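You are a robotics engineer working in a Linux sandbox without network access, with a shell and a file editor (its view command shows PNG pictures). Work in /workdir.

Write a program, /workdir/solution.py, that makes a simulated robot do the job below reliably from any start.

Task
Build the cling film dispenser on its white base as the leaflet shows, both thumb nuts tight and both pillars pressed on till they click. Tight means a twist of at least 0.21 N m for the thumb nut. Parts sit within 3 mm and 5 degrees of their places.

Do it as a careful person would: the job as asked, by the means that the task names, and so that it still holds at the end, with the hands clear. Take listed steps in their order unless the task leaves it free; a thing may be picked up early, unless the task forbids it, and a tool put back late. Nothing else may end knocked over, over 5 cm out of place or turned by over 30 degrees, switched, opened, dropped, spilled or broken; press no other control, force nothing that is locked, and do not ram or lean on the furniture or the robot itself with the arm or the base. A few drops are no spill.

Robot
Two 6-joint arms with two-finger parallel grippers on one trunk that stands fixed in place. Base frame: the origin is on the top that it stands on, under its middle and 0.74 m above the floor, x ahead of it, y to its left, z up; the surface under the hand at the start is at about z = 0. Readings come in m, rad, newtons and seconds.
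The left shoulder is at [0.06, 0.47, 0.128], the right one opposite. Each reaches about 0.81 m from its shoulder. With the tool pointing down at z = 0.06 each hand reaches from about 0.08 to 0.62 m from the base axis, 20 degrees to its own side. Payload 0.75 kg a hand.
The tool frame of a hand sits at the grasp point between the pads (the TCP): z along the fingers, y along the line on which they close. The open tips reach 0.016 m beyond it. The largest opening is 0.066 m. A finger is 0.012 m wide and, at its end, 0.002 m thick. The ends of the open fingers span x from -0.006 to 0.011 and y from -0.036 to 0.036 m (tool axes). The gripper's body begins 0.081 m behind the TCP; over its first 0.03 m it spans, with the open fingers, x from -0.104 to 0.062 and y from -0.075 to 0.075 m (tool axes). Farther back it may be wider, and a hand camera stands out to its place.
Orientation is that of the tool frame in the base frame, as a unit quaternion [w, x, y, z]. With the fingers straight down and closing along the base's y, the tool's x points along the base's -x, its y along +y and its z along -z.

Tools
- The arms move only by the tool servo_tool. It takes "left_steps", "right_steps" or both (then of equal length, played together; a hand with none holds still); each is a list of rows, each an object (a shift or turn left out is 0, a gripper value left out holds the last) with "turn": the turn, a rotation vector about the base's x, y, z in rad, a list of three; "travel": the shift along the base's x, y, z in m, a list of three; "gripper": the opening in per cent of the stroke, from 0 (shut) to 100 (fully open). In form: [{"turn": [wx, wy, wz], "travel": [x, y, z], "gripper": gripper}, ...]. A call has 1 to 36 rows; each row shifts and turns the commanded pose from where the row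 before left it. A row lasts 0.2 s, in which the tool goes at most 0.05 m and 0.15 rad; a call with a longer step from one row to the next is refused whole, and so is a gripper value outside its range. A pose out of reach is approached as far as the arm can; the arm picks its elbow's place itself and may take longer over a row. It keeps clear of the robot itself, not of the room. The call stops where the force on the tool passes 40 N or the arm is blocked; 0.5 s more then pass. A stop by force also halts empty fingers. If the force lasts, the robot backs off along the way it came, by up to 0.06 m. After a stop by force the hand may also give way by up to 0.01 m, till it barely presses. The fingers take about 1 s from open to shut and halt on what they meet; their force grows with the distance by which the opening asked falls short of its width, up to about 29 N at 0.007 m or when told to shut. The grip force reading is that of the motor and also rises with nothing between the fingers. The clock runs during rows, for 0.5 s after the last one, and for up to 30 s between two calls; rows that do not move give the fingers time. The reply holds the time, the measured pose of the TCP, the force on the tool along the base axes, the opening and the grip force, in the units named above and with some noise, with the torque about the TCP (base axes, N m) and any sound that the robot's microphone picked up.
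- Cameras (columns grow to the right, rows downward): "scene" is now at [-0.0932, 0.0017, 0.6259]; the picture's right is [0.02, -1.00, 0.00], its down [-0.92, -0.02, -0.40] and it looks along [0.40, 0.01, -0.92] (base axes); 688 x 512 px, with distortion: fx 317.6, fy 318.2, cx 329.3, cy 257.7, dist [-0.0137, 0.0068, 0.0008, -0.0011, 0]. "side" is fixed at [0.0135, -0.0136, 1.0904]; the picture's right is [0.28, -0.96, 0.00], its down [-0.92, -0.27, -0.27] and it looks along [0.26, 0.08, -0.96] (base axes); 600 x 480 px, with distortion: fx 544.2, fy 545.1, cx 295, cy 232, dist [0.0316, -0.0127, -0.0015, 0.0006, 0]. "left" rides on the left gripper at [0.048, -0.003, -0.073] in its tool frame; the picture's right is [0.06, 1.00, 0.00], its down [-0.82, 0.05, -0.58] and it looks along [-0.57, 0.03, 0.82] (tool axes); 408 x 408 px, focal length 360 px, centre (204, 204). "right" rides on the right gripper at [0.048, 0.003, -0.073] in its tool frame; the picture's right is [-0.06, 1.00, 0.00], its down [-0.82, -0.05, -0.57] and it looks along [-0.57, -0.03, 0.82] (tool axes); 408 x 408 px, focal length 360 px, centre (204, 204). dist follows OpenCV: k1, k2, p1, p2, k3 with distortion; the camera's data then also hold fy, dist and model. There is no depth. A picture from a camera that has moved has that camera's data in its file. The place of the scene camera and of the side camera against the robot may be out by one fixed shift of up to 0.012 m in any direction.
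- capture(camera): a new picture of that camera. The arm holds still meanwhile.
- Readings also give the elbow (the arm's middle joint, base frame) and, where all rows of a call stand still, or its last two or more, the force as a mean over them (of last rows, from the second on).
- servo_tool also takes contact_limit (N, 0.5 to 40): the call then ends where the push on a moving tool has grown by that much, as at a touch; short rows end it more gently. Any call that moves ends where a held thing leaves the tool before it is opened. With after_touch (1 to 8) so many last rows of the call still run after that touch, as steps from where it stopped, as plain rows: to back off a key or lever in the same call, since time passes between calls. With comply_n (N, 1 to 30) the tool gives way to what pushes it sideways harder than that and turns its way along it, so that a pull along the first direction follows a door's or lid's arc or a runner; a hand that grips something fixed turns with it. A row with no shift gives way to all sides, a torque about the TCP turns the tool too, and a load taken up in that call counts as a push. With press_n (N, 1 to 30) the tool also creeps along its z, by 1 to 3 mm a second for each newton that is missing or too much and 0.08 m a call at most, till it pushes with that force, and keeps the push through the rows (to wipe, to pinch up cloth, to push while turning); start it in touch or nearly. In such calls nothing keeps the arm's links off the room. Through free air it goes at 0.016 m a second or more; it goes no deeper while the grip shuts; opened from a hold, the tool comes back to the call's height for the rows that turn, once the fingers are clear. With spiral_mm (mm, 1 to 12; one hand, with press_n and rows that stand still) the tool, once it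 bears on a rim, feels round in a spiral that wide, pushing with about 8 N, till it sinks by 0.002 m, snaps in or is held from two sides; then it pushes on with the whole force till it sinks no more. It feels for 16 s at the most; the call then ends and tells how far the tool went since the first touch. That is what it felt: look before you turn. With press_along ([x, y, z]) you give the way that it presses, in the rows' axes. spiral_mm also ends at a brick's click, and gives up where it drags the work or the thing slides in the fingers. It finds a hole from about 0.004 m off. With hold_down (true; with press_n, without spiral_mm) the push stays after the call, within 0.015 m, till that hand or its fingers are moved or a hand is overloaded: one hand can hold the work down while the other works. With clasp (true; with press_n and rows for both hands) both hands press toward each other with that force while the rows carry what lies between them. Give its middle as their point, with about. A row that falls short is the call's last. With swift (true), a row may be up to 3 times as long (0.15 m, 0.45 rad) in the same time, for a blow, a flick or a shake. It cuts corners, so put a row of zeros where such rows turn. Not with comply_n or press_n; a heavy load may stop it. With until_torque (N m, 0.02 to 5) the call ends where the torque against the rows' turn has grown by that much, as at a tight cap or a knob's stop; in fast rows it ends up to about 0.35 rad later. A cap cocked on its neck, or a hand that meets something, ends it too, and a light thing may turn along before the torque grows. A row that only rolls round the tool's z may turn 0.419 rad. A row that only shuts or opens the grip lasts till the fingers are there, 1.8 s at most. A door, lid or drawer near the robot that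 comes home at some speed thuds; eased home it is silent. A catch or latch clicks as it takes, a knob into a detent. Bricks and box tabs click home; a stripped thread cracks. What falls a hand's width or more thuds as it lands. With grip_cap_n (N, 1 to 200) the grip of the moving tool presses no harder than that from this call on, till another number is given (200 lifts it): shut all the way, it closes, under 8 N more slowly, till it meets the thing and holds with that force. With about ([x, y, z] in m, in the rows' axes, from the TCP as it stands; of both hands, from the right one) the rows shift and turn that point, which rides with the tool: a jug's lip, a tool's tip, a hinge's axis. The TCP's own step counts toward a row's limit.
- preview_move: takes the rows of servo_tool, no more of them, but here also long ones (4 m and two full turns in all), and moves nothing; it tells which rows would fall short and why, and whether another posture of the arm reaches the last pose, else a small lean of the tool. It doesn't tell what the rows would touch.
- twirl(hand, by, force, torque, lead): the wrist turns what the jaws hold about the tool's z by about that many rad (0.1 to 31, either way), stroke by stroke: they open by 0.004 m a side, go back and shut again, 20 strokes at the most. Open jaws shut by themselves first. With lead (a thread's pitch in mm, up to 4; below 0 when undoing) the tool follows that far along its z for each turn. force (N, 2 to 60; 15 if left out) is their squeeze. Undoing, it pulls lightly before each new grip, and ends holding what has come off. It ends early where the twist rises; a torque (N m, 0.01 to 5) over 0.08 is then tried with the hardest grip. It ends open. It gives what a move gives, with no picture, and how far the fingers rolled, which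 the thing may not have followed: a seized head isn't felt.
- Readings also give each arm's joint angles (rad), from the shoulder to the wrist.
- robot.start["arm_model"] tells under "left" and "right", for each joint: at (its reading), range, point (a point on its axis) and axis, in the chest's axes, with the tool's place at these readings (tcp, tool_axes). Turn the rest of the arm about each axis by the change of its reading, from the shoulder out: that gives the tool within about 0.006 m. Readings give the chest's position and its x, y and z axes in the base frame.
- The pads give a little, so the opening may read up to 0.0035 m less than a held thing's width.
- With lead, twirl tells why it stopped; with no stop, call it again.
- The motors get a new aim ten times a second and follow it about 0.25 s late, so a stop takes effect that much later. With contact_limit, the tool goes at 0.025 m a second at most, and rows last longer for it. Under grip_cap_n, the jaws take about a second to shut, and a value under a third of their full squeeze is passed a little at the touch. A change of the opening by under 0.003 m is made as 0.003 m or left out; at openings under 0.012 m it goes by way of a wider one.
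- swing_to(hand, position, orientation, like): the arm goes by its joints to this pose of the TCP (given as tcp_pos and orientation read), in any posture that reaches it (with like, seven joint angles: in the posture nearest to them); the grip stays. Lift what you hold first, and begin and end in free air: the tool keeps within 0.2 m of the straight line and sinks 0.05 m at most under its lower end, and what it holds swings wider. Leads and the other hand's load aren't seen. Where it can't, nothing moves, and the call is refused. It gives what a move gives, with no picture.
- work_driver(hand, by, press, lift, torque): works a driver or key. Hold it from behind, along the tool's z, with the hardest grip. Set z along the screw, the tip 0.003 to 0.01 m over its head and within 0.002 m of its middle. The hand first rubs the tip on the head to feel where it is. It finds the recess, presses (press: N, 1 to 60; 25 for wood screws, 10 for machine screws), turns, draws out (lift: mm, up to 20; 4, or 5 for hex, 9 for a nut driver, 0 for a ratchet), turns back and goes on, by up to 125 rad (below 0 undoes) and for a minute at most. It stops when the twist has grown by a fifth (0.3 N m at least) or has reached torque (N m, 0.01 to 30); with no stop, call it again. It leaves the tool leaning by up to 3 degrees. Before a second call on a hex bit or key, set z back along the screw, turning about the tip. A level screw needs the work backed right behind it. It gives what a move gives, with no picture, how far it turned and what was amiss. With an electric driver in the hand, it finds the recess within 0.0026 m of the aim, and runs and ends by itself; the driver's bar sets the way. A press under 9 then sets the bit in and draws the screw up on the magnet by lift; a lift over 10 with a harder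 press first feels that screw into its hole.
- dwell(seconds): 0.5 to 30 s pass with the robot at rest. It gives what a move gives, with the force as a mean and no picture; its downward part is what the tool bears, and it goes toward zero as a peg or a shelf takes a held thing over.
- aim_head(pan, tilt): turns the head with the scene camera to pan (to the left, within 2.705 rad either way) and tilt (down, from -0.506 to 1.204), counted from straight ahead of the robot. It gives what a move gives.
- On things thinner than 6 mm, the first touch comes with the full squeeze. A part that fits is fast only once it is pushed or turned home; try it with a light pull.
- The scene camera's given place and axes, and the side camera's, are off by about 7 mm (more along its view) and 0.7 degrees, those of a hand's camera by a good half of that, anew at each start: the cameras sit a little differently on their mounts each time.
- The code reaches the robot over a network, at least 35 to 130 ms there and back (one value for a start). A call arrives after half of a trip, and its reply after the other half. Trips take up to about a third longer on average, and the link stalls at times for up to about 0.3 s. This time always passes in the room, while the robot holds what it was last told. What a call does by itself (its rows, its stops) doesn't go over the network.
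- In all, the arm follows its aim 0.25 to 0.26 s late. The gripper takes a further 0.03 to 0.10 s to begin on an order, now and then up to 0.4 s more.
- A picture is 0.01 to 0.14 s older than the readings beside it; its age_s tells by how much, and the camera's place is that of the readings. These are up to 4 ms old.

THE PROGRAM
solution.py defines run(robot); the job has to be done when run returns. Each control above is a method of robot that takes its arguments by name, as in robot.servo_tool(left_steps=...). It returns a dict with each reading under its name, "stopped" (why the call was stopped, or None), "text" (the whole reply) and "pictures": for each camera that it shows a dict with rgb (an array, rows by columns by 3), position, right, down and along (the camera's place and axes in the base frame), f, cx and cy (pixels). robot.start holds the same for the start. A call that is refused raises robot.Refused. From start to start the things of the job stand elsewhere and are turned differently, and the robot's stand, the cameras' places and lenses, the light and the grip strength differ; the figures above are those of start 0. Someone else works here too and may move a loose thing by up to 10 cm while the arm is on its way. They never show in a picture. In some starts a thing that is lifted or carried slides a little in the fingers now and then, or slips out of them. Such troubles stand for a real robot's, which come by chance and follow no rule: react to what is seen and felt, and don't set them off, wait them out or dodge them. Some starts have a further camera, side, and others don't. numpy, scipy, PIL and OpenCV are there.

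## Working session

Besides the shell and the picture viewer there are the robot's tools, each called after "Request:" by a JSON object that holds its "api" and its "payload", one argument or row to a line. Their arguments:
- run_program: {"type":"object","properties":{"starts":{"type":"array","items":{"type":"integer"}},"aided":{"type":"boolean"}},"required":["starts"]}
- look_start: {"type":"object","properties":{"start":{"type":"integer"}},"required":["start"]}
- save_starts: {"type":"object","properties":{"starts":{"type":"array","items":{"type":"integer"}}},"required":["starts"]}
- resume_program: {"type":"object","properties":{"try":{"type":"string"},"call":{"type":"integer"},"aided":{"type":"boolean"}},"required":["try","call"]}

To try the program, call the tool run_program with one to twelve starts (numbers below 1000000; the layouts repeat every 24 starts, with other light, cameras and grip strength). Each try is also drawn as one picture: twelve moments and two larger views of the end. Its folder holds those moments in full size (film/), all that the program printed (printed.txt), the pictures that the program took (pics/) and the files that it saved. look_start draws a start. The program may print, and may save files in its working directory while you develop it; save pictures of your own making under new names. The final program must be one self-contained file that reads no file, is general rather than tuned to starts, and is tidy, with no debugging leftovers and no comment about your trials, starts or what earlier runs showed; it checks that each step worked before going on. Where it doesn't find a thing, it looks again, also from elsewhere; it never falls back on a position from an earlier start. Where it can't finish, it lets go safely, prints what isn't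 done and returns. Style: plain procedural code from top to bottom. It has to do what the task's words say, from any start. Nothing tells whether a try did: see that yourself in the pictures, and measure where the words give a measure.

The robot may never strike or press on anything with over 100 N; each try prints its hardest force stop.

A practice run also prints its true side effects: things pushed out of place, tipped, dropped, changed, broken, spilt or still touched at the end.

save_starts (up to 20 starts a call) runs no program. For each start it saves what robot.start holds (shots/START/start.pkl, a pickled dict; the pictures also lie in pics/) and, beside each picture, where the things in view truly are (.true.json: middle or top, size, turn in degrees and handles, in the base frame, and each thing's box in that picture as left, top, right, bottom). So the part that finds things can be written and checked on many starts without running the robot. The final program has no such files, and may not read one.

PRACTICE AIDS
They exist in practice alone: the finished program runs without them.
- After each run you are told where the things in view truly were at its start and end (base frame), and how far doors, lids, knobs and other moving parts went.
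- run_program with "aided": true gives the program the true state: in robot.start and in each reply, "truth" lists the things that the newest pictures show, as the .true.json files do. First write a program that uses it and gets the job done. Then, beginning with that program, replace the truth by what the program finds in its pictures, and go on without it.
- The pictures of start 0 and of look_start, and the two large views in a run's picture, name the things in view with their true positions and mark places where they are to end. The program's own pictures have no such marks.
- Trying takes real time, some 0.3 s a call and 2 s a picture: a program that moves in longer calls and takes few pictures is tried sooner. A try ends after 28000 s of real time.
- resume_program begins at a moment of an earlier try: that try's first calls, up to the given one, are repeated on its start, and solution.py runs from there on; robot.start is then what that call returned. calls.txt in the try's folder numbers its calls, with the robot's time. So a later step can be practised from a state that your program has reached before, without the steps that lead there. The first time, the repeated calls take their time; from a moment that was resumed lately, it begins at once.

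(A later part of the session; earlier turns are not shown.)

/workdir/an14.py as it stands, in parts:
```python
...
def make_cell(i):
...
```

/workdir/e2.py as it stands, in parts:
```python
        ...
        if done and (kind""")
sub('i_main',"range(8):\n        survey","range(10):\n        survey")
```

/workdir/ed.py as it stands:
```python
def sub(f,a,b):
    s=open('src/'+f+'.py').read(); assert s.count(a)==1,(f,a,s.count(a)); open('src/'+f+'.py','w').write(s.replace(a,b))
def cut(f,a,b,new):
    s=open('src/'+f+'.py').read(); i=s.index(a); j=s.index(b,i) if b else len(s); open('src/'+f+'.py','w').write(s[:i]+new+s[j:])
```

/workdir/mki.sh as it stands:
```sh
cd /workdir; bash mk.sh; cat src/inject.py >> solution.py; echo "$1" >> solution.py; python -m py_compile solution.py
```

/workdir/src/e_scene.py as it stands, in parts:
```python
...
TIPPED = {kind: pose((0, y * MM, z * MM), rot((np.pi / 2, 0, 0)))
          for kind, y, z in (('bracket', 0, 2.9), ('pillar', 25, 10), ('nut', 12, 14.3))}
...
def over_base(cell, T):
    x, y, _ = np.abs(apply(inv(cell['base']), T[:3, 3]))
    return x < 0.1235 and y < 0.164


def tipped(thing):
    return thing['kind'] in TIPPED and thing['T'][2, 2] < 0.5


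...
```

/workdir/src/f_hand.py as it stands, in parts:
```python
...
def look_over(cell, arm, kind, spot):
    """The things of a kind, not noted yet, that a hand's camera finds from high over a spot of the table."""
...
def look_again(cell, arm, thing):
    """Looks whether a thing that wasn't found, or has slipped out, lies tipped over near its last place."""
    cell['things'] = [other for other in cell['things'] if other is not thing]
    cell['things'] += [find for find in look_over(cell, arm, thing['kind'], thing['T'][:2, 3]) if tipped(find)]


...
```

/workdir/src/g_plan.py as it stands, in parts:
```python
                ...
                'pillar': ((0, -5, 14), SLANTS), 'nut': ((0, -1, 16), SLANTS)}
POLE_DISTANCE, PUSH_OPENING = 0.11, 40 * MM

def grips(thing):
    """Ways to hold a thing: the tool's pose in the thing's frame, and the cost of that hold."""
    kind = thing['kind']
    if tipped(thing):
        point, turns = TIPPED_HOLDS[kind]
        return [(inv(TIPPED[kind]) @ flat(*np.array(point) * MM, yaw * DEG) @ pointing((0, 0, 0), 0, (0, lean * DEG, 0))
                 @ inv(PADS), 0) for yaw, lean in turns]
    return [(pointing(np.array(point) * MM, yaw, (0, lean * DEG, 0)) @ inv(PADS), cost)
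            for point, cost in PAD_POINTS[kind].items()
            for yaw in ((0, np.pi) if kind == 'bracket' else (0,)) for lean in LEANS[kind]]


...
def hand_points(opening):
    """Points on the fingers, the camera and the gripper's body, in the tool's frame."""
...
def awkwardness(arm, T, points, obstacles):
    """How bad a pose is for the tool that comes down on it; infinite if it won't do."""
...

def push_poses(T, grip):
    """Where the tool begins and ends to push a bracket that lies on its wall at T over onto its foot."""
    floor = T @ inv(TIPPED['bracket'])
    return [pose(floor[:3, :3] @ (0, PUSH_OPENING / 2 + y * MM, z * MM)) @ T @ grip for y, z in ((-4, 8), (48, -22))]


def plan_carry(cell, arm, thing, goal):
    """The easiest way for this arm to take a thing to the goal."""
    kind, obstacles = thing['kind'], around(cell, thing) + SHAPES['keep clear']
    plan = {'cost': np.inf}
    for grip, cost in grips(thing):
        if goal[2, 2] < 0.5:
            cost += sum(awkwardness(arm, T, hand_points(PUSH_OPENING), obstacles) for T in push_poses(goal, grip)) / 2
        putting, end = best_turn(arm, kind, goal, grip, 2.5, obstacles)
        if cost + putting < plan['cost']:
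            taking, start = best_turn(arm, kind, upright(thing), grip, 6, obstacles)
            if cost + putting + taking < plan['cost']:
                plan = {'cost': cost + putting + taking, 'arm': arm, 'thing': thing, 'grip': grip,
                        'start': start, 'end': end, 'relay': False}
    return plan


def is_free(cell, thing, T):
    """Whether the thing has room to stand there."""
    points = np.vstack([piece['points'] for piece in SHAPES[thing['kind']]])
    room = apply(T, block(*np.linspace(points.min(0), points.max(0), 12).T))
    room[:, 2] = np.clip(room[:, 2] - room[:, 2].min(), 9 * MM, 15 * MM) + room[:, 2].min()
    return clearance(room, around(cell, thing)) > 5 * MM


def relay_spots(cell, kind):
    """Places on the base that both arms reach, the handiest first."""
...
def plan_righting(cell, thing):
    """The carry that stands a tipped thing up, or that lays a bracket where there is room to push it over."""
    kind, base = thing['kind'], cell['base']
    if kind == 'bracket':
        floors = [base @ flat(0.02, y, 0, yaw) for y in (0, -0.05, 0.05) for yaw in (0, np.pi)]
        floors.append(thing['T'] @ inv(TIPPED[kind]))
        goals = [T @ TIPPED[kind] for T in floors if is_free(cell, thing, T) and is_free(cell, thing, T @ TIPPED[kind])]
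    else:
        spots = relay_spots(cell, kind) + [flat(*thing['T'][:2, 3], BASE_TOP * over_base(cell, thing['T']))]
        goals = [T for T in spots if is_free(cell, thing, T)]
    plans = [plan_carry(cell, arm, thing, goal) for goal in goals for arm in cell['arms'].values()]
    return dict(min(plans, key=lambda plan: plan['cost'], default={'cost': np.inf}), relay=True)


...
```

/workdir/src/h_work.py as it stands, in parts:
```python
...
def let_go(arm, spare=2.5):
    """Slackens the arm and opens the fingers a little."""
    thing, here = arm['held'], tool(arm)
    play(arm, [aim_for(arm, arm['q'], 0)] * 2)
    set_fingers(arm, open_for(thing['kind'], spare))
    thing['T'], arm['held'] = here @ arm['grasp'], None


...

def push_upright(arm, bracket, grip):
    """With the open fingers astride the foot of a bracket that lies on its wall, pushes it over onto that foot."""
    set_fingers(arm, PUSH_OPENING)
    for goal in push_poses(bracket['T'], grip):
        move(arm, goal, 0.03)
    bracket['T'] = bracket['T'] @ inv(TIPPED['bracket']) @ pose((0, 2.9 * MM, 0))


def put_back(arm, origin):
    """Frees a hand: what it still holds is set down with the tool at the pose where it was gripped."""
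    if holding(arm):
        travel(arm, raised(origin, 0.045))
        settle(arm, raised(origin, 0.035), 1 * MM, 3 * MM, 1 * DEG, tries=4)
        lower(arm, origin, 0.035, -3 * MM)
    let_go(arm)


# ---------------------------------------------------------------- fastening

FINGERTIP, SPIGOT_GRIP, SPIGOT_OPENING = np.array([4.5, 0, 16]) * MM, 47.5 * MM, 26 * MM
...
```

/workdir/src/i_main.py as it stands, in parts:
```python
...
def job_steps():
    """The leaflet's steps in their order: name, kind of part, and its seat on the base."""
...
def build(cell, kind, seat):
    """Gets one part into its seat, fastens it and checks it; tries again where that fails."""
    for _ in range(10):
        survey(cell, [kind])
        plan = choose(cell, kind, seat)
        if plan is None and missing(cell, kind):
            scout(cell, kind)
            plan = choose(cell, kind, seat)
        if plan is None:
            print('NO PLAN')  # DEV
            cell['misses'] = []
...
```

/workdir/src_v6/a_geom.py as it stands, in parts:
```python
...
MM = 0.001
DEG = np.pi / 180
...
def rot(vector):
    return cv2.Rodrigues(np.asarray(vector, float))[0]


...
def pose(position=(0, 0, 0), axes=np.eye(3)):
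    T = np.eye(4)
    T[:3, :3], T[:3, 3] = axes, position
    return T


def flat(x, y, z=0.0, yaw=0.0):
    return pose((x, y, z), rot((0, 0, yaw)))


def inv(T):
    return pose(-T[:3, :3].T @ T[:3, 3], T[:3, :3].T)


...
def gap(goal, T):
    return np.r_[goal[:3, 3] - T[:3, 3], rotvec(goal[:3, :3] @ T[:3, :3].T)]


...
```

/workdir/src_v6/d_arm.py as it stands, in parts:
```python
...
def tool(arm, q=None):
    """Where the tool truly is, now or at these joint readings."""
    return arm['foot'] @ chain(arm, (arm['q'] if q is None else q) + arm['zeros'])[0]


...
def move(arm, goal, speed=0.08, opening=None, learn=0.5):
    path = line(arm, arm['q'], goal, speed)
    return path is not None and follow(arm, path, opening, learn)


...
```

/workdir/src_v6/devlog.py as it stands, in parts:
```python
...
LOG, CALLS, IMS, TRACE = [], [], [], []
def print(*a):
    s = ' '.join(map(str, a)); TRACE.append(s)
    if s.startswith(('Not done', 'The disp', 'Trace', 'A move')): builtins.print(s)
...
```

Request:
{"api": "run_program", "payload": {
  "starts": [34,2,15,21],
  "aided": true
}}

```text
start 34: the program ran to its end; ended at 486 s after 211 calls; force stops 0; side effects: none; picture: runs/022_start34/film.png
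truly, at the start (base frame, m): side bracket middle [0.362, -0.146, 0.039], turned 97.0 degrees; side bracket middle [0.471, -0.304, 0.039], turned -110.0 degrees; cup ring middle [0.169, -0.309, 0.018], turned -76.0 degrees; roller middle [0.339, 0.415, 0.026], turned -80.0 degrees; guide rod middle [0.285, 0.406, 0.026], turned -80.0 degrees; roller middle [0.401, 0.426, 0.026], turned -80.0 degrees; guide rod middle [0.455, 0.435, 0.026], turned -80.0 degrees; narrow film roll middle [0.526, 0.447, 0.037], turned -80.0 degrees; thumb nut middle [0.157, -0.113, 0.01], turned -97.0 degrees; pillar middle [0.139, -0.012, 0.029], turned -89.0 degrees; thumb nut middle [0.089, -0.113, 0.01], turned -60.0 degrees; pillar middle [0.249, -0.11, 0.029], turned -57.0 degrees; roller rack middle [0.411, 0.427, 0.016], turned -80.0 degrees; ring stand middle [0.169, -0.309, 0.007], turned -76.0 degrees
truly, at the end (base frame, m): side bracket middle [0.329, 0.162, 0.043], turned 89.0 degrees; side bracket middle [0.471, -0.304, 0.039], turned -110.0 degrees; cup ring middle [0.169, -0.309, 0.018], turned -76.0 degrees; roller middle [0.339, 0.415, 0.026], turned -80.0 degrees; guide rod middle [0.285, 0.406, 0.026], turned -80.0 degrees; roller middle [0.401, 0.426, 0.026], turned -80.0 degrees; guide rod middle [0.455, 0.435, 0.026], turned -80.0 degrees; narrow film roll middle [0.526, 0.447, 0.037], turned -80.0 degrees; thumb nut middle [0.157, -0.113, 0.01], turned -97.0 degrees; pillar middle [0.139, -0.012, 0.029], turned -89.0 degrees; thumb nut middle [0.089, -0.113, 0.01], turned -60.0 degrees; pillar middle [0.249, -0.11, 0.029], turned -57.0 degrees; roller rack middle [0.411, 0.427, 0.016], turned -80.0 degrees; ring stand middle [0.169, -0.309, 0.007], turned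 -76.0 degrees
Not done: left side bracket, right side bracket, left thumb nut, right thumb nut, left pillar, right pillar, cup ring, far roller, near roller, far rod, near rod, film roll

start 2: the program ran to its end; ended at 482 s after 211 calls; force stops 0; side effects: none; picture: runs/022_start2/film.png
truly, at the start (base frame, m): side bracket middle [0.367, -0.219, 0.039], turned 84.0 degrees; side bracket middle [0.45, -0.358, 0.039], turned -116.0 degrees; cup ring middle [0.263, -0.381, 0.018], turned -74.0 degrees; roller middle [0.377, 0.391, 0.026], turned -107.0 degrees; guide rod middle [0.325, 0.407, 0.026], turned -107.0 degrees; roller middle [0.437, 0.374, 0.026], turned -107.0 degrees; guide rod middle [0.489, 0.358, 0.026], turned -107.0 degrees; narrow film roll middle [0.559, 0.337, 0.037], turned -107.0 degrees; thumb nut middle [0.084, -0.125, 0.01], turned -76.0 degrees; pillar middle [0.154, -0.154, 0.029], turned -122.0 degrees; thumb nut middle [0.181, -0.21, 0.01], turned -82.0 degrees; pillar middle [0.244, -0.234, 0.029], turned -107.0 degrees; roller rack middle [0.447, 0.37, 0.016], turned -107.0 degrees; leaflet middle [0.571, -0.043, 0.133], turned -92.0 degrees; ring stand middle [0.263, -0.381, 0.007], turned -74.0 degrees
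truly, at the end (base frame, m): side bracket middle [0.333, 0.113, 0.043], turned 88.0 degrees; side bracket middle [0.45, -0.358, 0.039], turned -116.0 degrees; cup ring middle [0.263, -0.381, 0.018], turned -74.0 degrees; roller middle [0.377, 0.391, 0.026], turned -107.0 degrees; guide rod middle [0.325, 0.407, 0.026], turned -107.0 degrees; roller middle [0.437, 0.374, 0.026], turned -107.0 degrees; guide rod middle [0.489, 0.358, 0.026], turned -107.0 degrees; narrow film roll middle [0.559, 0.337, 0.037], turned -107.0 degrees; thumb nut middle [0.084, -0.125, 0.01], turned -76.0 degrees; pillar middle [0.154, -0.154, 0.029], turned -122.0 degrees; thumb nut middle [0.181, -0.21, 0.01], turned -82.0 degrees; pillar middle [0.244, -0.234, 0.029], turned -107.0 degrees; ring stand middle [0.263, -0.381, 0.007], turned -74.0 degrees; roller rack middle [0.447, 0.37, 0.016], turned -107.0 degrees
Not done: left side bracket, right side bracket, left thumb nut, right thumb nut, left pillar, right pillar, cup ring, far roller, near roller, far rod, near rod, film roll

start 15: the program ran to its end; ended at 489 s after 224 calls; force stops 0; side effects: none; picture: runs/022_start15/film.png
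truly, at the start (base frame, m): side bracket middle [0.364, -0.18, 0.039], turned 92.0 degrees; side bracket middle [0.424, -0.372, 0.039], turned -121.0 degrees; cup ring middle [0.239, -0.39, 0.018], turned -55.0 degrees; roller middle [0.315, 0.387, 0.026], turned -78.0 degrees; guide rod middle [0.261, 0.376, 0.026], turned -78.0 degrees; roller middle [0.375, 0.4, 0.026], turned -78.0 degrees; guide rod middle [0.429, 0.411, 0.026], turned -78.0 degrees; narrow film roll middle [0.5, 0.426, 0.037], turned -78.0 degrees; thumb nut middle [0.261, -0.241, 0.01], turned -107.0 degrees; pillar middle [0.15, -0.145, 0.029], turned -76.0 degrees; thumb nut middle [0.235, -0.156, 0.01], turned -66.0 degrees; pillar middle [0.141, -0.201, 0.029], turned -124.0 degrees; leaflet middle [0.572, 0.018, 0.133], turned -94.0 degrees; roller rack middle [0.386, 0.402, 0.016], turned -78.0 degrees; ring stand middle [0.239, -0.39, 0.007], turned -55.0 degrees
truly, at the end (base frame, m): side bracket middle [0.329, 0.114, 0.043], turned 90.0 degrees; side bracket middle [0.424, -0.377, 0.039], turned -118.0 degrees; cup ring middle [0.239, -0.39, 0.018], turned -55.0 degrees; roller middle [0.315, 0.387, 0.026], turned -78.0 degrees; guide rod middle [0.261, 0.376, 0.026], turned -78.0 degrees; roller middle [0.375, 0.4, 0.026], turned -78.0 degrees; guide rod middle [0.429, 0.411, 0.026], turned -78.0 degrees; narrow film roll middle [0.5, 0.426, 0.037], turned -78.0 degrees; thumb nut middle [0.241, -0.212, 0.01], turned -128.0 degrees; pillar middle [0.15, -0.145, 0.029], turned -76.0 degrees; thumb nut middle [0.235, -0.156, 0.01], turned -66.0 degrees; pillar middle [0.141, -0.201, 0.029], turned -124.0 degrees; ring stand middle [0.239, -0.39, 0.007], turned -55.0 degrees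; roller rack middle [0.386, 0.402, 0.016], turned -78.0 degrees
Not done: left side bracket, right side bracket, left thumb nut, right thumb nut, left pillar, right pillar, cup ring, far roller, near roller, far rod, near rod, film roll

start 21: the program ran to its end; ended at 612 s after 281 calls; force stops 0; side effects: none; picture: runs/022_start21/film.png
truly, at the start (base frame, m): side bracket middle [0.37, -0.197, 0.039], turned 94.0 degrees; side bracket middle [0.428, -0.343, 0.039], turned -52.0 degrees; cup ring middle [0.246, -0.404, 0.018], turned -105.0 degrees; roller middle [0.369, 0.375, 0.026], turned -103.0 degrees; guide rod middle [0.315, 0.387, 0.026], turned -103.0 degrees; roller middle [0.429, 0.361, 0.026], turned -103.0 degrees; guide rod middle [0.483, 0.349, 0.026], turned -103.0 degrees; narrow film roll middle [0.553, 0.333, 0.037], turned -103.0 degrees; thumb nut middle [0.104, -0.039, 0.01], turned -84.0 degrees; pillar middle [0.151, -0.044, 0.029], turned -62.0 degrees; thumb nut middle [0.068, -0.147, 0.01], turned -56.0 degrees; pillar middle [0.146, -0.167, 0.029], turned -71.0 degrees; roller rack middle [0.44, 0.359, 0.016], turned -103.0 degrees; leaflet middle [0.581, -0.001, 0.133], turned -91.0 degrees; ring stand middle [0.246, -0.404, 0.007], turned -105.0 degrees
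truly, at the end (base frame, m): side bracket middle [0.33, -0.013, 0.043], turned -90.0 degrees; side bracket middle [0.505, -0.299, 0.039], turned -52.0 degrees; cup ring middle [0.246, -0.404, 0.018], turned -105.0 degrees; roller middle [0.369, 0.375, 0.026], turned -103.0 degrees; guide rod middle [0.315, 0.387, 0.026], turned -103.0 degrees; roller middle [0.429, 0.361, 0.026], turned -103.0 degrees; guide rod middle [0.483, 0.349, 0.026], turned -103.0 degrees; narrow film roll middle [0.553, 0.333, 0.037], turned -103.0 degrees; thumb nut middle [0.104, -0.039, 0.01], turned -84.0 degrees; pillar middle [0.151, -0.044, 0.029], turned -62.0 degrees; thumb nut middle [0.068, -0.147, 0.01], turned -56.0 degrees; pillar middle [0.146, -0.167, 0.029], turned -71.0 degrees; ring stand middle [0.246, -0.404, 0.007], turned -105.0 degrees; roller rack middle [0.44, 0.359, 0.016], turned -103.0 degrees
Not done: left side bracket, right side bracket, left thumb nut, right thumb nut, left pillar, right pillar, cup ring, far roller, near roller, far rod, near rod, film roll
```

```bash
cd /workdir && for s in 34 2 15 21; do echo == $s; grep -v "^  base\|errors\|^survey\|lower" runs/022_start$s/trace.txt | cut -c1-220 | head -70; done | head -230
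```

```text
== 34
carry right bracket cost 1.3 relay lean 10.0 q [ 0.83  0.21  1.84 -0.12  0.92  0.8 ] [ 1.13  0.67  1.06 -0.14  1.3   1.19] 38
  locate bracket 1.00 [ 0.53  0.26 -0.19] [-0.13  0.29  0.2 ] sd [0.18 0.11 0.31]
  gripped bracket w 5.6 [-0.26 -0.52  0.05] [ 0.02 -0.12  0.  ]
   fit_held bracket 0.7 0.95 [-0.25 -0.16  0.2 ] [-0.55  0.05  0.24] w 5.6
INJECT pick bracket [([0.367, -0.168, 0.039], 107.0, 0), ([0.471, -0.304, 0.039], -110.0, 0)] 53
CARRY FAILED   53
  look over bracket [ 0.36 -0.19] [(array([ 375.14, -207.32,    0.  ]), 17, np.False_, 0.18)] 59
NOT BUILT relay 60
carry right bracket cost 1.2 relay lean 10.0 q [ 0.76  0.18  1.89 -0.08  0.88  0.56] [ 1.13  0.67  1.06 -0.14  1.3   1.19] 61
  locate bracket 1.00 [ 0.54  0.77 -0.19] [-0.12  0.31  0.39] sd [0.17 0.13 0.32]
  gripped bracket w 5.5 [-0.43 -0.36 -0.36] [-0.01  0.01 -0.06]
   fit_held bracket 0.7 0.93 [ 0.1  -0.13  0.45] [-0.33 -0.01  0.08] w 5.5
   fit_held bracket 0.4 0.93 [-0.13 -0.    0.18] [ 0.1  -0.01 -0.02] w 5.5
   fit_held bracket 4.0 0.95 [-0.5   0.    0.23] [ 0.1   0.31 -0.03] w 5.5
   fit_held bracket 0.4 0.92 [0.1  0.03 0.29] [ 0.49  0.17 -0.17] w 5.6
   fit_held bracket 4.0 0.92 [-0.14  0.04  0.23] [ 0.53  0.41 -0.17] w 5.6
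  at bottom True [ 0.78  2.73 -0.06] [ 0.07 -0.01  0.03]
NOT BUILT relay 83
carry left bracket cost 0.6  lean 0.0 q [1.03 0.66 1.05 0.05 1.41 1.06] [0.72 0.26 1.72 0.05 1.15 0.75] 84
  locate bracket 0.99 [ 0.13  3.69 -0.18] [ 0.14  0.22 -0.15] sd [0.14 0.06 0.24]
  gripped bracket w 5.5 [0.11 0.05 1.25] [-0.01  0.05 -0.02]
   fit_held bracket 0.7 0.98 [-0.1  -0.02 -0.2 ] [ 0.11 -0.02  0.05] w 5.5
INJECT seat bracket [([0.367, 0.223, 0.049], 90.0, 0), ([0.471, -0.304, 0.039], -110.0, 0)] 98
CARRY FAILED taken  98
  look over bracket [0.37 0.18] [(array([365.81, 181.91,   9.99]), 1, np.False_, 0.03)] 104
NOT BUILT  105
carry left bracket cost 0.8  lean -10.0 q [0.67 0.34 1.6  0.16 1.32 0.67] [0.67 0.34 1.6  0.16 1.32 0.66] 106
  locate bracket 0.97 [ 0.56 -0.22 -0.14] [ 0.02  0.27 -0.28] sd [0.15 0.1  0.29]
  gripped bracket w 5.5 [-0.31 -0.1   0.23] [-0.1  -0.55 -0.02]
   fit_held bracket 0.7 0.97 [-0.33 -0.01  0.14] [-0.19 -0.05 -0.05] w 5.5
INJECT pick bracket [([0.384, 0.125, 0.045], -165.0, 90), ([0.471, -0.304, 0.039], -110.0, 0)] 121
CARRY FAILED   121
  look over bracket [0.37 0.18] [(array([374.71, 151.11,  12.91]), 15, np.True_, 0.12)] 127
NOT BUILT  128
carry left bracket cost 0.4 relay lean 0.0 q [0.76 0.36 1.6  0.05 1.16 1.04] [0.86 0.29 1.71 0.05 1.13 0.89] 129
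  locate bracket 0.79 [-0.25  1.03  0.35] [-0.16 -0.86  0.62] sd [0.25 0.12 0.32]
  gripped bracket w 5.7 [-0.46  0.12 -0.28] [-0.16 -0.18 -0.05]
   fit_held bracket 0.7 0.87 [ 0.75  0.3  -0.42] [ 0.09 -0.02  0.05] w 5.7
   fit_held bracket 0.4 0.93 [ 0.18 -0.02 -0.06] [-0.08 -0.11  0.02] w 5.7
   fit_held bracket 4.0 0.92 [ 1.29 -0.02  0.17] [ 0.11 -1.17  0.01] w 5.7
   fit_held bracket 0.4 0.88 [ 0.43 -0.02  0.2 ] [-0.19  0.29  0.07] w 5.7
   fit_held bracket 4.0 0.91 [ 2.1  -0.06  0.5 ] [ 0.14 -1.22  0.1 ] w 5.7
  at bottom True [ 0.64 -0.08 -1.06] [ 0.12  0.18 -0.08]
NOT BUILT relay 154
carry left bracket cost 1.0  lean 10.0 q [ 0.92  0.2   1.81 -0.12  1.01  1.03] [ 0.78  0.18  1.84 -0.1   0.99  0.89] 155
  locate bracket 0.28 [ 5.95 10.1   0.02] [ 0.01 -0.01 -0.98] sd [0.5  0.23 0.35]
CARRY FAILED   157
  look over bracket [0.33 0.14] [(array([329.44, 190.42,  12.9 ]), -1, np.True_, 0.04)] 161
NOT BUILT  162
carry left bracket cost 0.3 relay lean 0.0 q [0.77 0.18 1.87 0.05 1.07 0.78] [0.86 0.29 1.71 0.05 1.13 0.89] 163
  locate bracket 0.83 [-0.28 -0.17 -0.04] [-0.22  0.2  -0.15] sd [0.19 0.12 0.32]
  gripped bracket w 5.7 [ 0.48 -0.59 -0.19] [-0.48 -0.41  0.  ]
   fit_held bracket 0.7 0.95 [0.07 0.24 0.62] [-0.75 -0.17  0.01] w 5.7
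   fit_held bracket 0.4 0.88 [-0.01  0.03  0.06] [-0.02 -0.04 -0.03] w 5.7
   fit_held bracket 4.0 0.88 [ 1.61 -0.    0.06] [ 0.17 -1.45  0.01] w 5.7
   fit_held bracket 0.4 0.92 [ 0.02 -0.01  0.11] [ 0.01 -0.01 -0.01] w 5.7
   fit_held bracket 4.0 0.91 [ 1.31 -0.05  0.61] [ 0.34 -1.31  0.03] w 5.7
  at bottom True [ 0.07 -0.33 -0.67] [ 0.01 -0.04  0.01]
NOT BUILT relay 186
carry left bracket cost 1.6  lean 0.0 q [ 0.85  0.27  1.71  0.04  1.15 -2.26] [ 0.72  0.25  1.72  0.05  1.15 -2.39] 187
  locate bracket 0.31 [-6.48  7.97  0.02] [ 0.02  0.02 -0.82] sd [0.44 0.22 0.35]
CARRY FAILED   190
  look over bracket [0.33 0.14] [] 194
NOT BUILT  195
carry left bracket cost 1.0  lean 10.0 q [ 0.98  0.25  1.74 -0.12  1.04  1.07] [ 0.78  0.18  1.84 -0.1   0.99  0.89] 196
  locate bracket 0.27 [13.75  0.89  0.02] [-0.4  -0.02 -0.34] sd [0.44 0.38 0.35]
CARRY FAILED   198
  look over bracket [0.32 0.12] [] 202
NOT BUILT  203
carry left bracket cost 1.6  lean 0.0 q [ 0.91  0.31  1.64  0.04  1.17 -2.22] [ 0.72  0.25  1.72  0.05  1.15 -2.39] 204
== 2
carry right bracket cost 1.1 relay lean 10.0 q [ 0.69  0.08  2.02 -0.09  0.9   0.84] [ 1.11  0.64  1.09 -0.1   1.3   1.1 ] 38
  locate bracket 0.06 [4.55 8.28 0.02] [ 0.02 -0.03  4.58] sd [0.89 0.33 0.35]
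CARRY FAILED   40
  look over bracket [ 0.37 -0.26] [(array([ 334.02, -207.01,   -0.  ]), -9, np.False_, 0.07)] 44
NOT BUILT relay 45
carry right bracket cost 1.1 relay lean 10.0 q [ 0.86  0.11  1.97 -0.12  0.94  1.08] [ 1.11  0.64  1.09 -0.1   1.3   1.1 ] 46
  locate bracket 0.98 [-0.36  0.06 -0.09] [-0.21  0.17 -0.04] sd [0.2  0.09 0.3 ]
  gripped bracket w 5.5 [ 0.47 -0.11 -0.15] [-0.25  0.14 -0.04]
   fit_held bracket 0.7 0.94 [-0.1  -0.38  0.33] [-0.38 -0.05  0.07] w 5.5
INJECT pick bracket [([0.338, -0.175, 0.039], 77.0, 0), ([0.45, -0.358, 0.039], -116.0, 0)] 60
CARRY FAILED   60
  look over bracket [ 0.33 -0.21] [(array([ 338.64, -210.95,    0.  ]), -12, np.False_, 0.03)] 66
NOT BUILT relay 67
carry right bracket cost 1.6 relay lean 0.0 q [0.76 0.16 1.89 0.07 1.05 0.93] [1.05 0.71 0.95 0.06 1.44 1.  ] 68
  locate bracket 1.00 [-0.34  0.04 -0.12] [-0.24  0.2  -0.13] sd [0.16 0.09 0.3 ]
  gripped bracket w 5.5 [ 0.46  0.15 -0.71] [-0.06  0.08 -0.1 ]
   fit_held bracket 0.7 0.98 [-0.31 -0.38  0.3 ] [-0.5   0.06  0.  ] w 5.5
   fit_held bracket 0.4 0.97 [-0.01  0.    0.08] [ 0.11  0.01 -0.01] w 5.5
   fit_held bracket 4.0 0.97 [-0.07  0.    0.06] [ 0.12  0.08 -0.01] w 5.5
   fit_held bracket 0.4 0.96 [0.15 0.02 0.12] [0.28 0.24 0.04] w 5.5
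   fit_held bracket 4.0 0.97 [-0.01  0.02 -0.02] [0.33 0.45 0.05] w 5.5
  at bottom True [ 0.02 -0.11 -0.28] [-0.04 -0.01 -0.02]
NOT BUILT relay 88
carry left bracket cost 0.9  lean 10.0 q [ 1.1   0.62  1.13 -0.17  1.31  1.02] [ 0.88  0.31  1.66 -0.16  1.07  0.83] 89
  locate bracket 1.00 [ 0.1  -0.17 -0.12] [0.08 0.23 0.07] sd [0.17 0.11 0.28]
  gripped bracket w 5.5 [-0.08  0.7  -0.31] [ 0.14 -0.14  0.07]
   fit_held bracket 0.7 0.87 [ 0.19 -0.13  0.17] [-0.    0.21 -0.15] w 5.5
INJECT seat bracket [([0.358, 0.105, 0.045], -173.0, 90), ([0.45, -0.358, 0.039], -116.0, 0)] 103
CARRY FAILED taken  103
  look over bracket [0.37 0.14] [(array([360.3 , 137.24,  12.91]), 7, np.True_, 0.19)] 109
NOT BUILT  110
carry left bracket cost 0.3 relay lean 0.0 q [ 0.84  0.37  1.59 -0.01  1.19  0.84] [ 0.94  0.43  1.5  -0.01  1.22  0.83] 111
  locate bracket 0.78 [-0.91  0.07  0.39] [-0.35 -0.71  0.28] sd [0.21 0.12 0.32]
  gripped bracket w 5.8 [ 0.4  -0.2   0.09] [ 0.05  0.2  -0.12]
   fit_held bracket 0.7 0.89 [ 0.78  0.14 -0.48] [ 0.37 -0.05 -0.11] w 5.8
   fit_held bracket 0.4 0.88 [ 0.1  -0.01 -0.05] [-0.05 -0.04  0.01] w 5.8
   fit_held bracket 4.0 0.89 [1.36 0.09 0.73] [-0.14 -1.85  0.17] w 5.8
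   fit_held bracket 0.4 0.89 [0.35 0.02 0.16] [-0.02  0.28  0.06] w 5.8
   fit_held bracket 4.0 0.94 [1.25 0.1  0.84] [-0.06 -1.09  0.18] w 5.8
  at bottom True [-1.   -0.58 -0.51] [-0.3   0.22 -0.02]
NOT BUILT relay 136
carry left bracket cost 0.2  lean 0.0 q [ 0.94  0.4   1.5  -0.01  1.24  0.82] [ 0.82  0.37  1.54 -0.01  1.23  0.7 ] 137
  locate bracket 0.35 [ 5.29 10.56  0.01] [ 0.01 -0.   -0.18] sd [0.45 0.23 0.35]
CARRY FAILED   139
  look over bracket [0.33 0.1 ] [(array([335.24, 145.04,  12.9 ]), 0, np.True_, 0.03)] 143
NOT BUILT  144
carry left bracket cost 0.3 relay lean 0.0 q [ 0.87  0.3   1.69 -0.01  1.15  0.75] [ 1.    0.56  1.26 -0.01  1.31  0.89] 145
  locate bracket 0.88 [-0.74 -0.46 -0.07] [-0.23  0.13 -0.21] sd [0.18 0.11 0.31]
  gripped bracket w 5.8 [ 0.13  0.41 -0.12] [0.09 0.01 0.19]
   fit_held bracket 0.7 0.88 [0.09 0.14 0.35] [0.48 0.16 0.08] w 5.8
   fit_held bracket 0.4 0.86 [-0.02 -0.01  0.08] [-0.03 -0.03 -0.  ] w 5.8
   fit_held bracket 4.0 0.90 [0.84 0.08 0.89] [-0.06 -1.46  0.14] w 5.8
   fit_held bracket 0.4 0.87 [0.14 0.01 0.13] [-0.04  0.15  0.03] w 5.8
   fit_held bracket 4.0 0.92 [0.81 0.09 0.85] [-0.06 -1.    0.15] w 5.8
  at bottom True [ 0.52 -1.4  -0.08] [-0.34  0.05 -0.08]
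NOT BUILT relay 170
carry left bracket cost 0.2  lean 0.0 q [ 1.    0.54  1.27 -0.01  1.33  0.88] [ 0.82  0.37  1.54 -0.01  1.23  0.7 ] 171
  locate bracket 0.33 [ 7.23 10.42  0.02] [ 0.   -0.   -2.16] sd [0.47 0.23 0.35]
CARRY FAILED   173
  look over bracket [0.34 0.05] [(array([338.32,  94.63,  12.9 ]), -2, np.True_, 0.04)] 177
NOT BUILT  178
carry left bracket cost 1.2 relay lean -10.0 q [0.88 0.51 1.37 0.13 1.38 0.7 ] [0.88 0.51 1.37 0.13 1.38 0.7 ] 179
  locate bracket 0.83 [-0.09 -0.38 -0.02] [-0.3   0.23 -0.2 ] sd [0.18 0.11 0.3 ]
  gripped bracket w 5.8 [ 0.09 -0.39 -1.03] [0.02 0.01 0.  ]
   fit_held bracket 0.7 0.84 [0.24 0.13 0.54] [0.04 0.22 0.08] w 5.8
   fit_held bracket 0.4 0.84 [-0.01  0.01  0.06] [ 0.02 -0.04 -0.01] w 5.8
   fit_held bracket 4.0 0.84 [1.38 0.08 0.9 ] [-0.05 -2.05  0.15] w 5.8
   fit_held bracket 0.4 0.87 [0.19 0.01 0.01] [0.19 0.1  0.07] w 5.8
   fit_held bracket 4.0 0.87 [1.1  0.07 0.6 ] [ 0.13 -1.22  0.18] w 5.8
  at bottom True [-0.52 -0.78 -0.38] [-0.33  0.2   0.04]
== 15
carry right bracket cost 0.9 relay lean 0.0 q [0.6  0.08 2.01 0.06 1.03 0.57] [1.04 0.69 1.01 0.06 1.42 1.05] 38
  locate bracket 0.94 [ 0.13  0.72 -0.12] [-0.11  0.21  0.34] sd [0.15 0.09 0.28]
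  gripped bracket w 5.6 [ 0.68  0.41 -0.46] [-0.   -0.02 -0.18]
   fit_held bracket 0.7 0.97 [-0.42 -0.05  0.16] [-0.07  0.16  0.01] w 5.6
INJECT pick bracket [([0.326, -0.257, 0.039], 98.0, 0), ([0.424, -0.377, 0.039], -118.0, 0)] 53
CARRY FAILED   53
  look over bracket [ 0.36 -0.27] [(array([ 338.52, -285.5 ,   -0.  ]), 8, np.False_, 0.16)] 59
NOT BUILT relay 60
carry right bracket cost 0.9 relay lean 0.0 q [0.58 0.   2.1  0.06 1.01 0.46] [1.04 0.69 1.01 0.06 1.42 1.05] 61
  locate bracket 0.94 [ 0.24  0.42 -0.12] [-0.08  0.21  0.16] sd [0.14 0.1  0.28]
  gripped bracket w 5.6 [ 0.29 -0.53  0.18] [ 0.18 -0.31 -0.33]
   fit_held bracket 0.7 0.95 [-0.33 -0.05 -0.06] [-0.27  0.22 -0.11] w 5.6
   fit_held bracket 0.4 0.94 [ 0.01 -0.    0.09] [ 0.11 -0.05  0.13] w 5.6
   fit_held bracket 4.0 0.94 [-0.02 -0.    0.1 ] [ 0.11 -0.03  0.13] w 5.6
   fit_held bracket 0.4 0.94 [0.09 0.01 0.18] [0.45 0.35 0.02] w 5.6
   fit_held bracket 4.0 0.96 [-0.1   0.03  0.01] [0.5  0.61 0.05] w 5.6
  at bottom True [0.56 0.15 0.39] [-0.11  0.12 -0.01]
NOT BUILT relay 85
carry left bracket cost 1.3  lean 10.0 q [ 1.13  0.67  1.05 -0.22  1.36  1.14] [ 0.9   0.32  1.64 -0.21  1.09  0.95] 86
  locate bracket 0.98 [ 0.42  0.15 -0.36] [0.21 0.08 0.07] sd [0.16 0.08 0.26]
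  gripped bracket w 5.6 [0.47 0.52 0.5 ] [ 0.21  0.02 -0.01]
   fit_held bracket 0.7 0.93 [ 0.04 -0.12 -0.64] [ 0.38 -0.02 -0.18] w 5.6
INJECT seat bracket [([0.364, 0.107, 0.045], -175.0, 90), ([0.424, -0.377, 0.039], -118.0, 0)] 103
CARRY FAILED taken  103
  look over bracket [0.38 0.15] [(array([371.99, 147.35,  12.92]), 4, np.True_, 0.19)] 109
NOT BUILT  110
carry left bracket cost 0.4 relay lean 0.0 q [ 0.84  0.39  1.56 -0.05  1.21  0.9 ] [ 0.96  0.44  1.48 -0.05  1.24  0.94] 111
  locate bracket 0.84 [ 0.02 -0.6   0.35] [-0.57 -0.81  0.29] sd [0.2  0.11 0.3 ]
  gripped bracket w 5.6 [-0.17 -0.46  0.11] [-0.09 -0.03  0.08]
   fit_held bracket 0.7 0.84 [ 0.6   0.08 -0.57] [ 0.14 -0.12  0.  ] w 5.6
   fit_held bracket 0.4 0.82 [ 0.11 -0.   -0.14] [-0.04 -0.07 -0.04] w 5.6
   fit_held bracket 4.0 0.78 [ 0.57  0.01 -0.23] [-0.1  -0.47 -0.02] w 5.6
   fit_held bracket 0.4 0.85 [0.34 0.02 0.01] [ 0.15  0.29 -0.01] w 5.6
   fit_held bracket 4.0 0.85 [ 0.41  0.02 -0.04] [ 0.15  0.33 -0.03] w 5.6
  at bottom True [ 0.68  0.17 -0.75] [-0.3   0.27  0.07]
NOT BUILT relay 135
carry left bracket cost 0.2  lean 0.0 q [ 0.95  0.41  1.49 -0.05  1.26  0.94] [ 0.84  0.39  1.53 -0.05  1.24  0.82] 136
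  locate bracket 0.36 [5.67 9.11 0.02] [ 0.01 -0.02 -1.19] sd [0.45 0.21 0.35]
CARRY FAILED   138
  look over bracket [0.34 0.11] [(array([340.41, 153.74,  12.91]), -1, np.True_, 0.04)] 142
NOT BUILT  143
carry left bracket cost 0.4 relay lean 0.0 q [ 0.89  0.31  1.68 -0.05  1.16  0.85] [ 1.02  0.58  1.24 -0.05  1.33  1.  ] 144
  locate bracket 0.82 [-0.15 -0.61 -0.04] [-0.26  0.05 -0.12] sd [0.19 0.11 0.31]
  gripped bracket w 5.6 [0.12 0.1  0.33] [-0.23  0.04 -0.14]
   fit_held bracket 0.7 0.83 [0.11 0.11 0.24] [ 0.19  0.15 -0.07] w 5.6
   fit_held bracket 0.4 0.82 [ 0.01 -0.    0.06] [ 0.    0.   -0.01] w 5.6
   fit_held bracket 4.0 0.82 [0.03 0.   0.11] [ 0.02 -0.05 -0.01] w 5.6
   fit_held bracket 0.4 0.84 [ 0.04  0.01 -0.04] [0.18 0.07 0.02] w 5.6
   fit_held bracket 4.0 0.84 [-0.04  0.01 -0.04] [0.2  0.17 0.01] w 5.6
  at bottom True [-0.96  0.3  -0.45] [-0.22  0.06 -0.1 ]
NOT BUILT relay 174
carry left bracket cost 0.2  lean 0.0 q [ 1.01  0.55  1.25 -0.05  1.35  1.  ] [ 0.84  0.39  1.53 -0.05  1.24  0.82] 175
  locate bracket 0.35 [5.92 9.8  0.03] [ 0.02 -0.03  0.19] sd [0.44 0.22 0.35]
CARRY FAILED   177
  look over bracket [0.34 0.06] [(array([339.32, 104.35,  12.91]), 0, np.True_, 0.02)] 181
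NOT BUILT  182
carry left bracket cost 1.3 relay lean -10.0 q [0.9  0.51 1.38 0.08 1.38 0.85] [0.9  0.51 1.38 0.08 1.38 0.85] 183
  locate bracket 0.83 [-0.01 -0.45 -0.05] [-0.33  0.11 -0.21] sd [0.18 0.11 0.3 ]
  gripped bracket w 5.6 [-0.02 -0.43 -0.5 ] [-0.03  0.04 -0.13]
   fit_held bracket 0.7 0.82 [-0.05  0.12  0.55] [ 0.03  0.12 -0.16] w 5.6
   fit_held bracket 0.4 0.81 [0.   0.01 0.04] [0.02 0.   0.01] w 5.6
   fit_held bracket 4.0 0.82 [-0.07  0.01  0.09] [0.04 0.03 0.02] w 5.6
   fit_held bracket 0.4 0.83 [ 0.1  -0.   -0.03] [0.17 0.17 0.16] w 5.6
   fit_held bracket 4.0 0.89 [-0.17  0.    0.04] [0.23 0.48 0.14] w 5.6
  at bottom True [ 0.04 -0.8  -0.62] [-0.31  0.1  -0.25]
NOT BUILT relay 205
carry left bracket cost 0.9  lean -10.0 q [0.89 0.48 1.38 0.08 1.4  0.85] [0.78 0.47 1.4  0.07 1.41 0.73] 206
  locate bracket 0.34 [4.92 8.25 0.01] [ 0.01 -0.01 -0.53] sd [0.39 0.21 0.35]
CARRY FAILED   208
  look over bracket [0.34 0.11] [] 212
== 21
carry right bracket cost 1.1 relay lean 10.0 q [ 0.72  0.14  1.93 -0.13  0.93  0.79] [ 1.11  0.65  1.09 -0.16  1.32  1.21] 38
  locate bracket 0.98 [ 1.01  0.23 -0.05] [-0.14  0.26  0.41] sd [0.18 0.1  0.29]
  gripped bracket w 5.5 [ 0.2  -0.2  -0.01] [ 0.   -0.07  0.26]
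   fit_held bracket 0.7 0.97 [ 0.07 -0.08 -0.27] [-0.29  0.14  0.21] w 5.5
INJECT pick bracket [([0.365, -0.264, 0.033], 94.0, 90), ([0.506, -0.301, 0.039], -51.0, 0)] 53
CARRY FAILED   53
  look over bracket [ 0.38 -0.23] [(array([ 372.4 , -225.41,    2.91]), 4, np.True_, 0.15)] 59
NOT BUILT relay 60
carry right bracket cost 0.2 relay lean 0.0 q [0.68 0.22 1.85 0.   1.06 0.67] [0.68 0.22 1.85 0.   1.06 0.67] 61
  locate bracket 0.90 [-0.6   0.19 -0.09] [-0.1  -0.04  0.03] sd [0.29 0.14 0.3 ]
  gripped bracket w 5.7 [-0.01  0.08 -0.07] [ 0.08 -0.1  -0.24]
   fit_held bracket 0.7 0.85 [-0.13 -0.15  0.43] [ 0.25  0.07 -0.06] w 5.7
   fit_held bracket 0.4 0.84 [-0.08 -0.04  0.12] [-0.06 -0.06  0.01] w 5.7
   fit_held bracket 4.0 0.82 [-0.2  -0.03  0.29] [-0.05 -0.11  0.08] w 5.7
   fit_held bracket 0.4 0.83 [0.   0.01 0.14] [0.01 0.03 0.08] w 5.7
   fit_held bracket 4.0 0.84 [ 1.4  -0.    0.59] [ 0.38 -1.34  0.1 ] w 5.7
```

View /workdir/runs/022_start34/film.png

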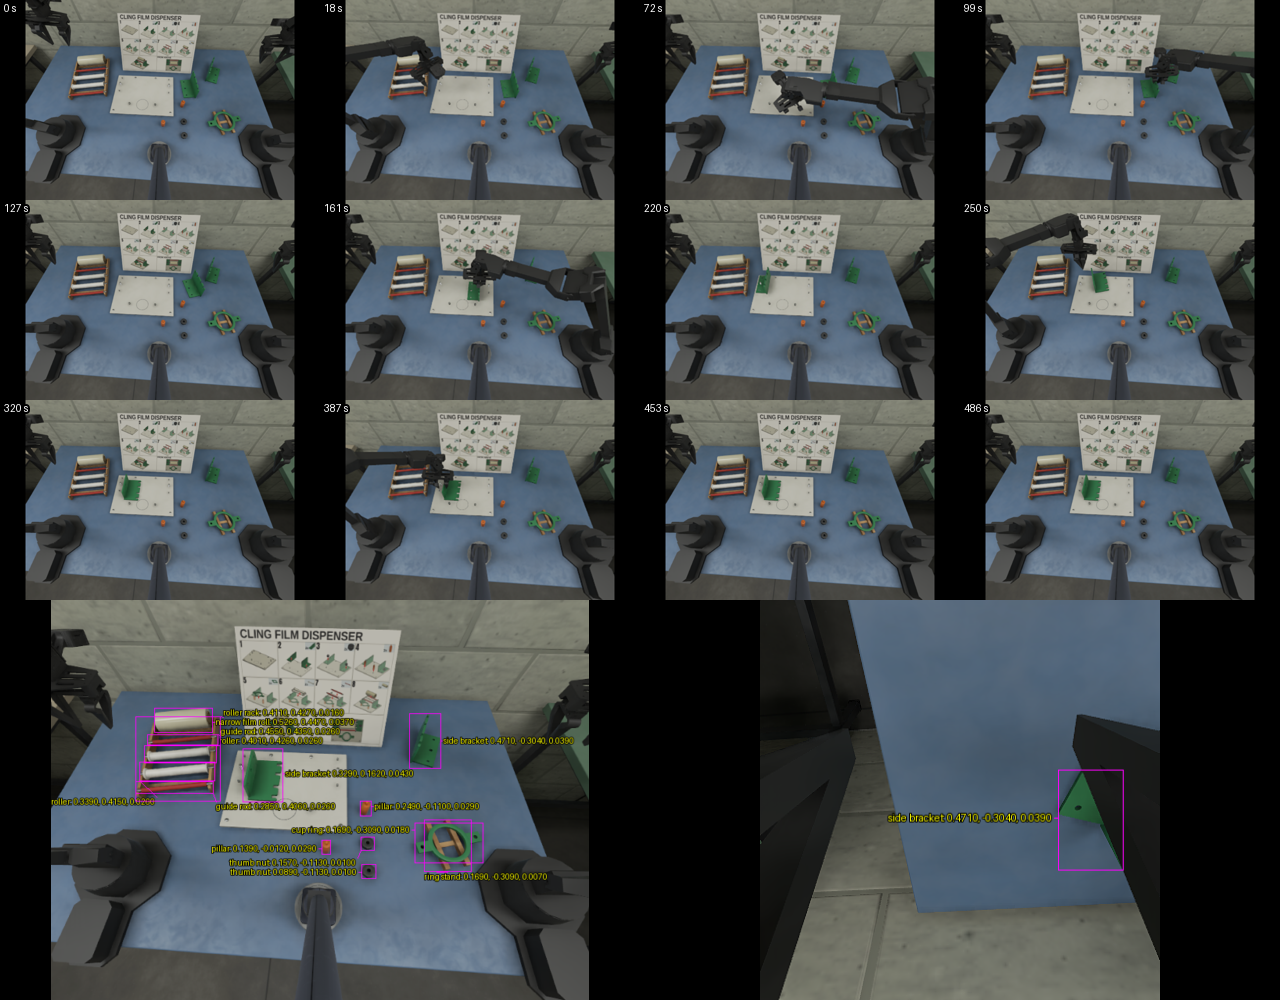

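```bash
cd /workdir && cat > e4.py <<'E'
from ed import *
sub('g_plan',"POLE_DISTANCE, PUSH_OPENING = 0.11, 40 * MM","""# The stages in which a bracket is rolled from its wall onto its foot: opening (mm), its turn and the hand's (degrees).
ROLL_STAGES = ((0, 13, 13), (0, 27, 27), (0, 40, 40), (16, 47, 40), (28, 58, 28), (40, 68, 15))
POLE_DISTANCE = 0.11""")
cut('g_plan',"def push_poses(","def plan_carry(",'''def roll_stages(T, grip):
    """The tool's poses and openings that roll a bracket, lying on its wall at T, over its corner onto its foot."""
    floor, fingertip, stages = T @ inv(TIPPED['bracket']), np.array([0, -5.4, 45]) * MM, []
    for opening, turn, roll in ROLL_STAGES:
        inner = pose(rot((-turn * DEG, 0, 0)) @ fingertip, rot((-roll * DEG, 0, 0)))
        middle = pose((0, max(opening - 5.4, 0) / 2 * MM, 0) - fingertip)
        stages.append((floor @ inner @ middle @ TIPPED['bracket'] @ grip, opening * MM))
    return stages


''')
sub('g_plan',"""            cost += sum(awkwardness(arm, T, hand_points(PUSH_OPENING), obstacles) for T in push_poses(goal, grip)) / 2
""","""            cost += max(awkwardness(arm, T, hand_points(opening), obstacles) for T, opening in roll_stages(goal, grip)[3:])
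""")
sub('g_plan',"for y in (0, -0.05, 0.05) for yaw in (0, np.pi)]","for y in (0, -0.05, 0.05) for yaw in np.arange(4) * np.pi / 2]")
sub('g_plan',"room to push it over","room to roll it over")
cut('h_work',"def push_upright(","def put_back(",'''def roll_upright(arm, T):
    """Rolls the held bracket, which lies on its wall at T, onto its foot; the fingers ease it over as they open."""
    bracket = arm['held']
    for goal, opening in roll_stages(T, inv(arm['grasp'])):
        if not move(arm, goal, 0.03, opening, learn=0.3):
            let_go(arm)
            return
        print('   roll', gap(tool(arm), goal)[:3] * 1000, gap(tool(arm), goal)[3:] / DEG, arm['width'], len(CALLS))  # DEV
    arm['held'], bracket['T'] = None, T @ inv(TIPPED['bracket']) @ pose((0, 2.9 * MM, 0))


''')
sub('i_main',"""        let_go(arm)
        thing['T'], thing['seen'] = plan['end'], True
        if tipped(thing):
            push_upright(arm, thing, plan['grip'])
""","""        if tipped(thing):
            roll_upright(arm, plan['end'])
        else:
            let_go(arm)
            thing['T'] = plan['end']
        thing['seen'] = True
""")
sub('f_hand',"""    cell['things'] += [find for find in look_over(cell, arm, thing['kind'], thing['T'][:2, 3]) if tipped(find)]
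""","""    for find in filter(tipped, look_over(cell, arm, thing['kind'], thing['T'][:2, 3])):
        cell['things'].append(find)
        cell['misses'] = []
""")
E
python e4.py; cat > an42.py <<'E'
from an14 import *
rng=np.random.default_rng(0)
for i in map(int,sys.argv[1:]):
    cell=make_cell(i); B=cell['base']; o='%d '%i; t0=time.time()
    bs=sorted([t for t in cell['things'] if t['kind']=='bracket'],key=lambda t:-t['T'][1,3]); seats=[B@s[2] for s in job_steps()[:2]]
    for n,t in enumerate(bs):
        for T0 in (t['T'],relay_spots(cell,'bracket')[0],seats[n]):
            for k in range(2):
                t['T']=T0@flat(*rng.normal(0,.008,1),-.003-rng.uniform(0,.03),0,rng.normal(0,.15))@TIPPED['bracket']
                if not is_free(cell,t,t['T']) and not over_base(cell,T0): o+='x '; continue
                p=plan_righting(cell,t)
                o+=('%s%.0f%s '%(p['arm']['side'][0],p['cost'],'=' if np.allclose(p['end'],t['T']) else 'b')) if p['cost']<np.inf else 'NONE '
            o+='|'
        t['T']=seats[n]; o+='|'
    print(o,'%.0fs'%(time.time()-t0),flush=True)
E
(timeout 550 python an42.py 0 2 4 6 8 10 > v/o1.txt 2>&1 &  timeout 550 python an42.py 13 15 17 19 21 23 > v/o2.txt 2>&1; wait); cat v/o1.txt v/o2.txt
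```

```text
0 x x |r8b r8b |l6b l6b ||x x |l8b r8b |l7b l7b || 21s
2 x x |r7b r7b |l6b l6b ||x x |r7b r7b |r7b r7b || 22s
4 x x |r6b r6b |l6b l6b || 12s
6 x x |r6b r6b |l7b l7b ||r6= r6= |r6b r6b |r6b r6b || 27s
8 r7b x |r7b r7b |l6b l6b ||x x |r7b r7b |r7b r8b || 26s
10 x x |l8b l9b |l6b l6b ||x x |l7b l7b |l7b l6b || 21s
13 x x |r7b r7b |l6b l6b ||r6= x |r7b r7b |r8b r8b || 24s
15 x r6= |r7b r7b |l6b l6b ||r6= r6= |r7b r7b |r7b r8b || 30s
17 x x |r6b r6b |l7b l8b ||x x |r6b r6b |r6b r6b || 22s
19 x x |r7b r7b |l6b l6b ||r6= r5= |r6b r7b |r7b r7b || 25s
21 x x |r7b r7b |l6b l6= ||r6= r5= |r7b r7b |l8b r7b || 24s
23 x x |r7b r7b |l6b l6b ||x x |r7b r7b |r8b r8b || 17s
```

```bash
cd /workdir && sed -i 's/range(10):\n        survey/XX/' src/i_main.py && bash mki.sh "SCRIPT.update({k: ['pick', 'seat', 'none', 'pick'] for k in ('bracket', 'nut', 'pillar')}); SCRIPT.update({k: ['pick', 'seat'] for k in ('ring', 'roller', 'rod', 'film')})"; sed -i 's/for _ in range(10):/for _ in range(14):/' solution.py; grep -n "range(14)" solution.py
```

```text
1512:    for _ in range(14):
```

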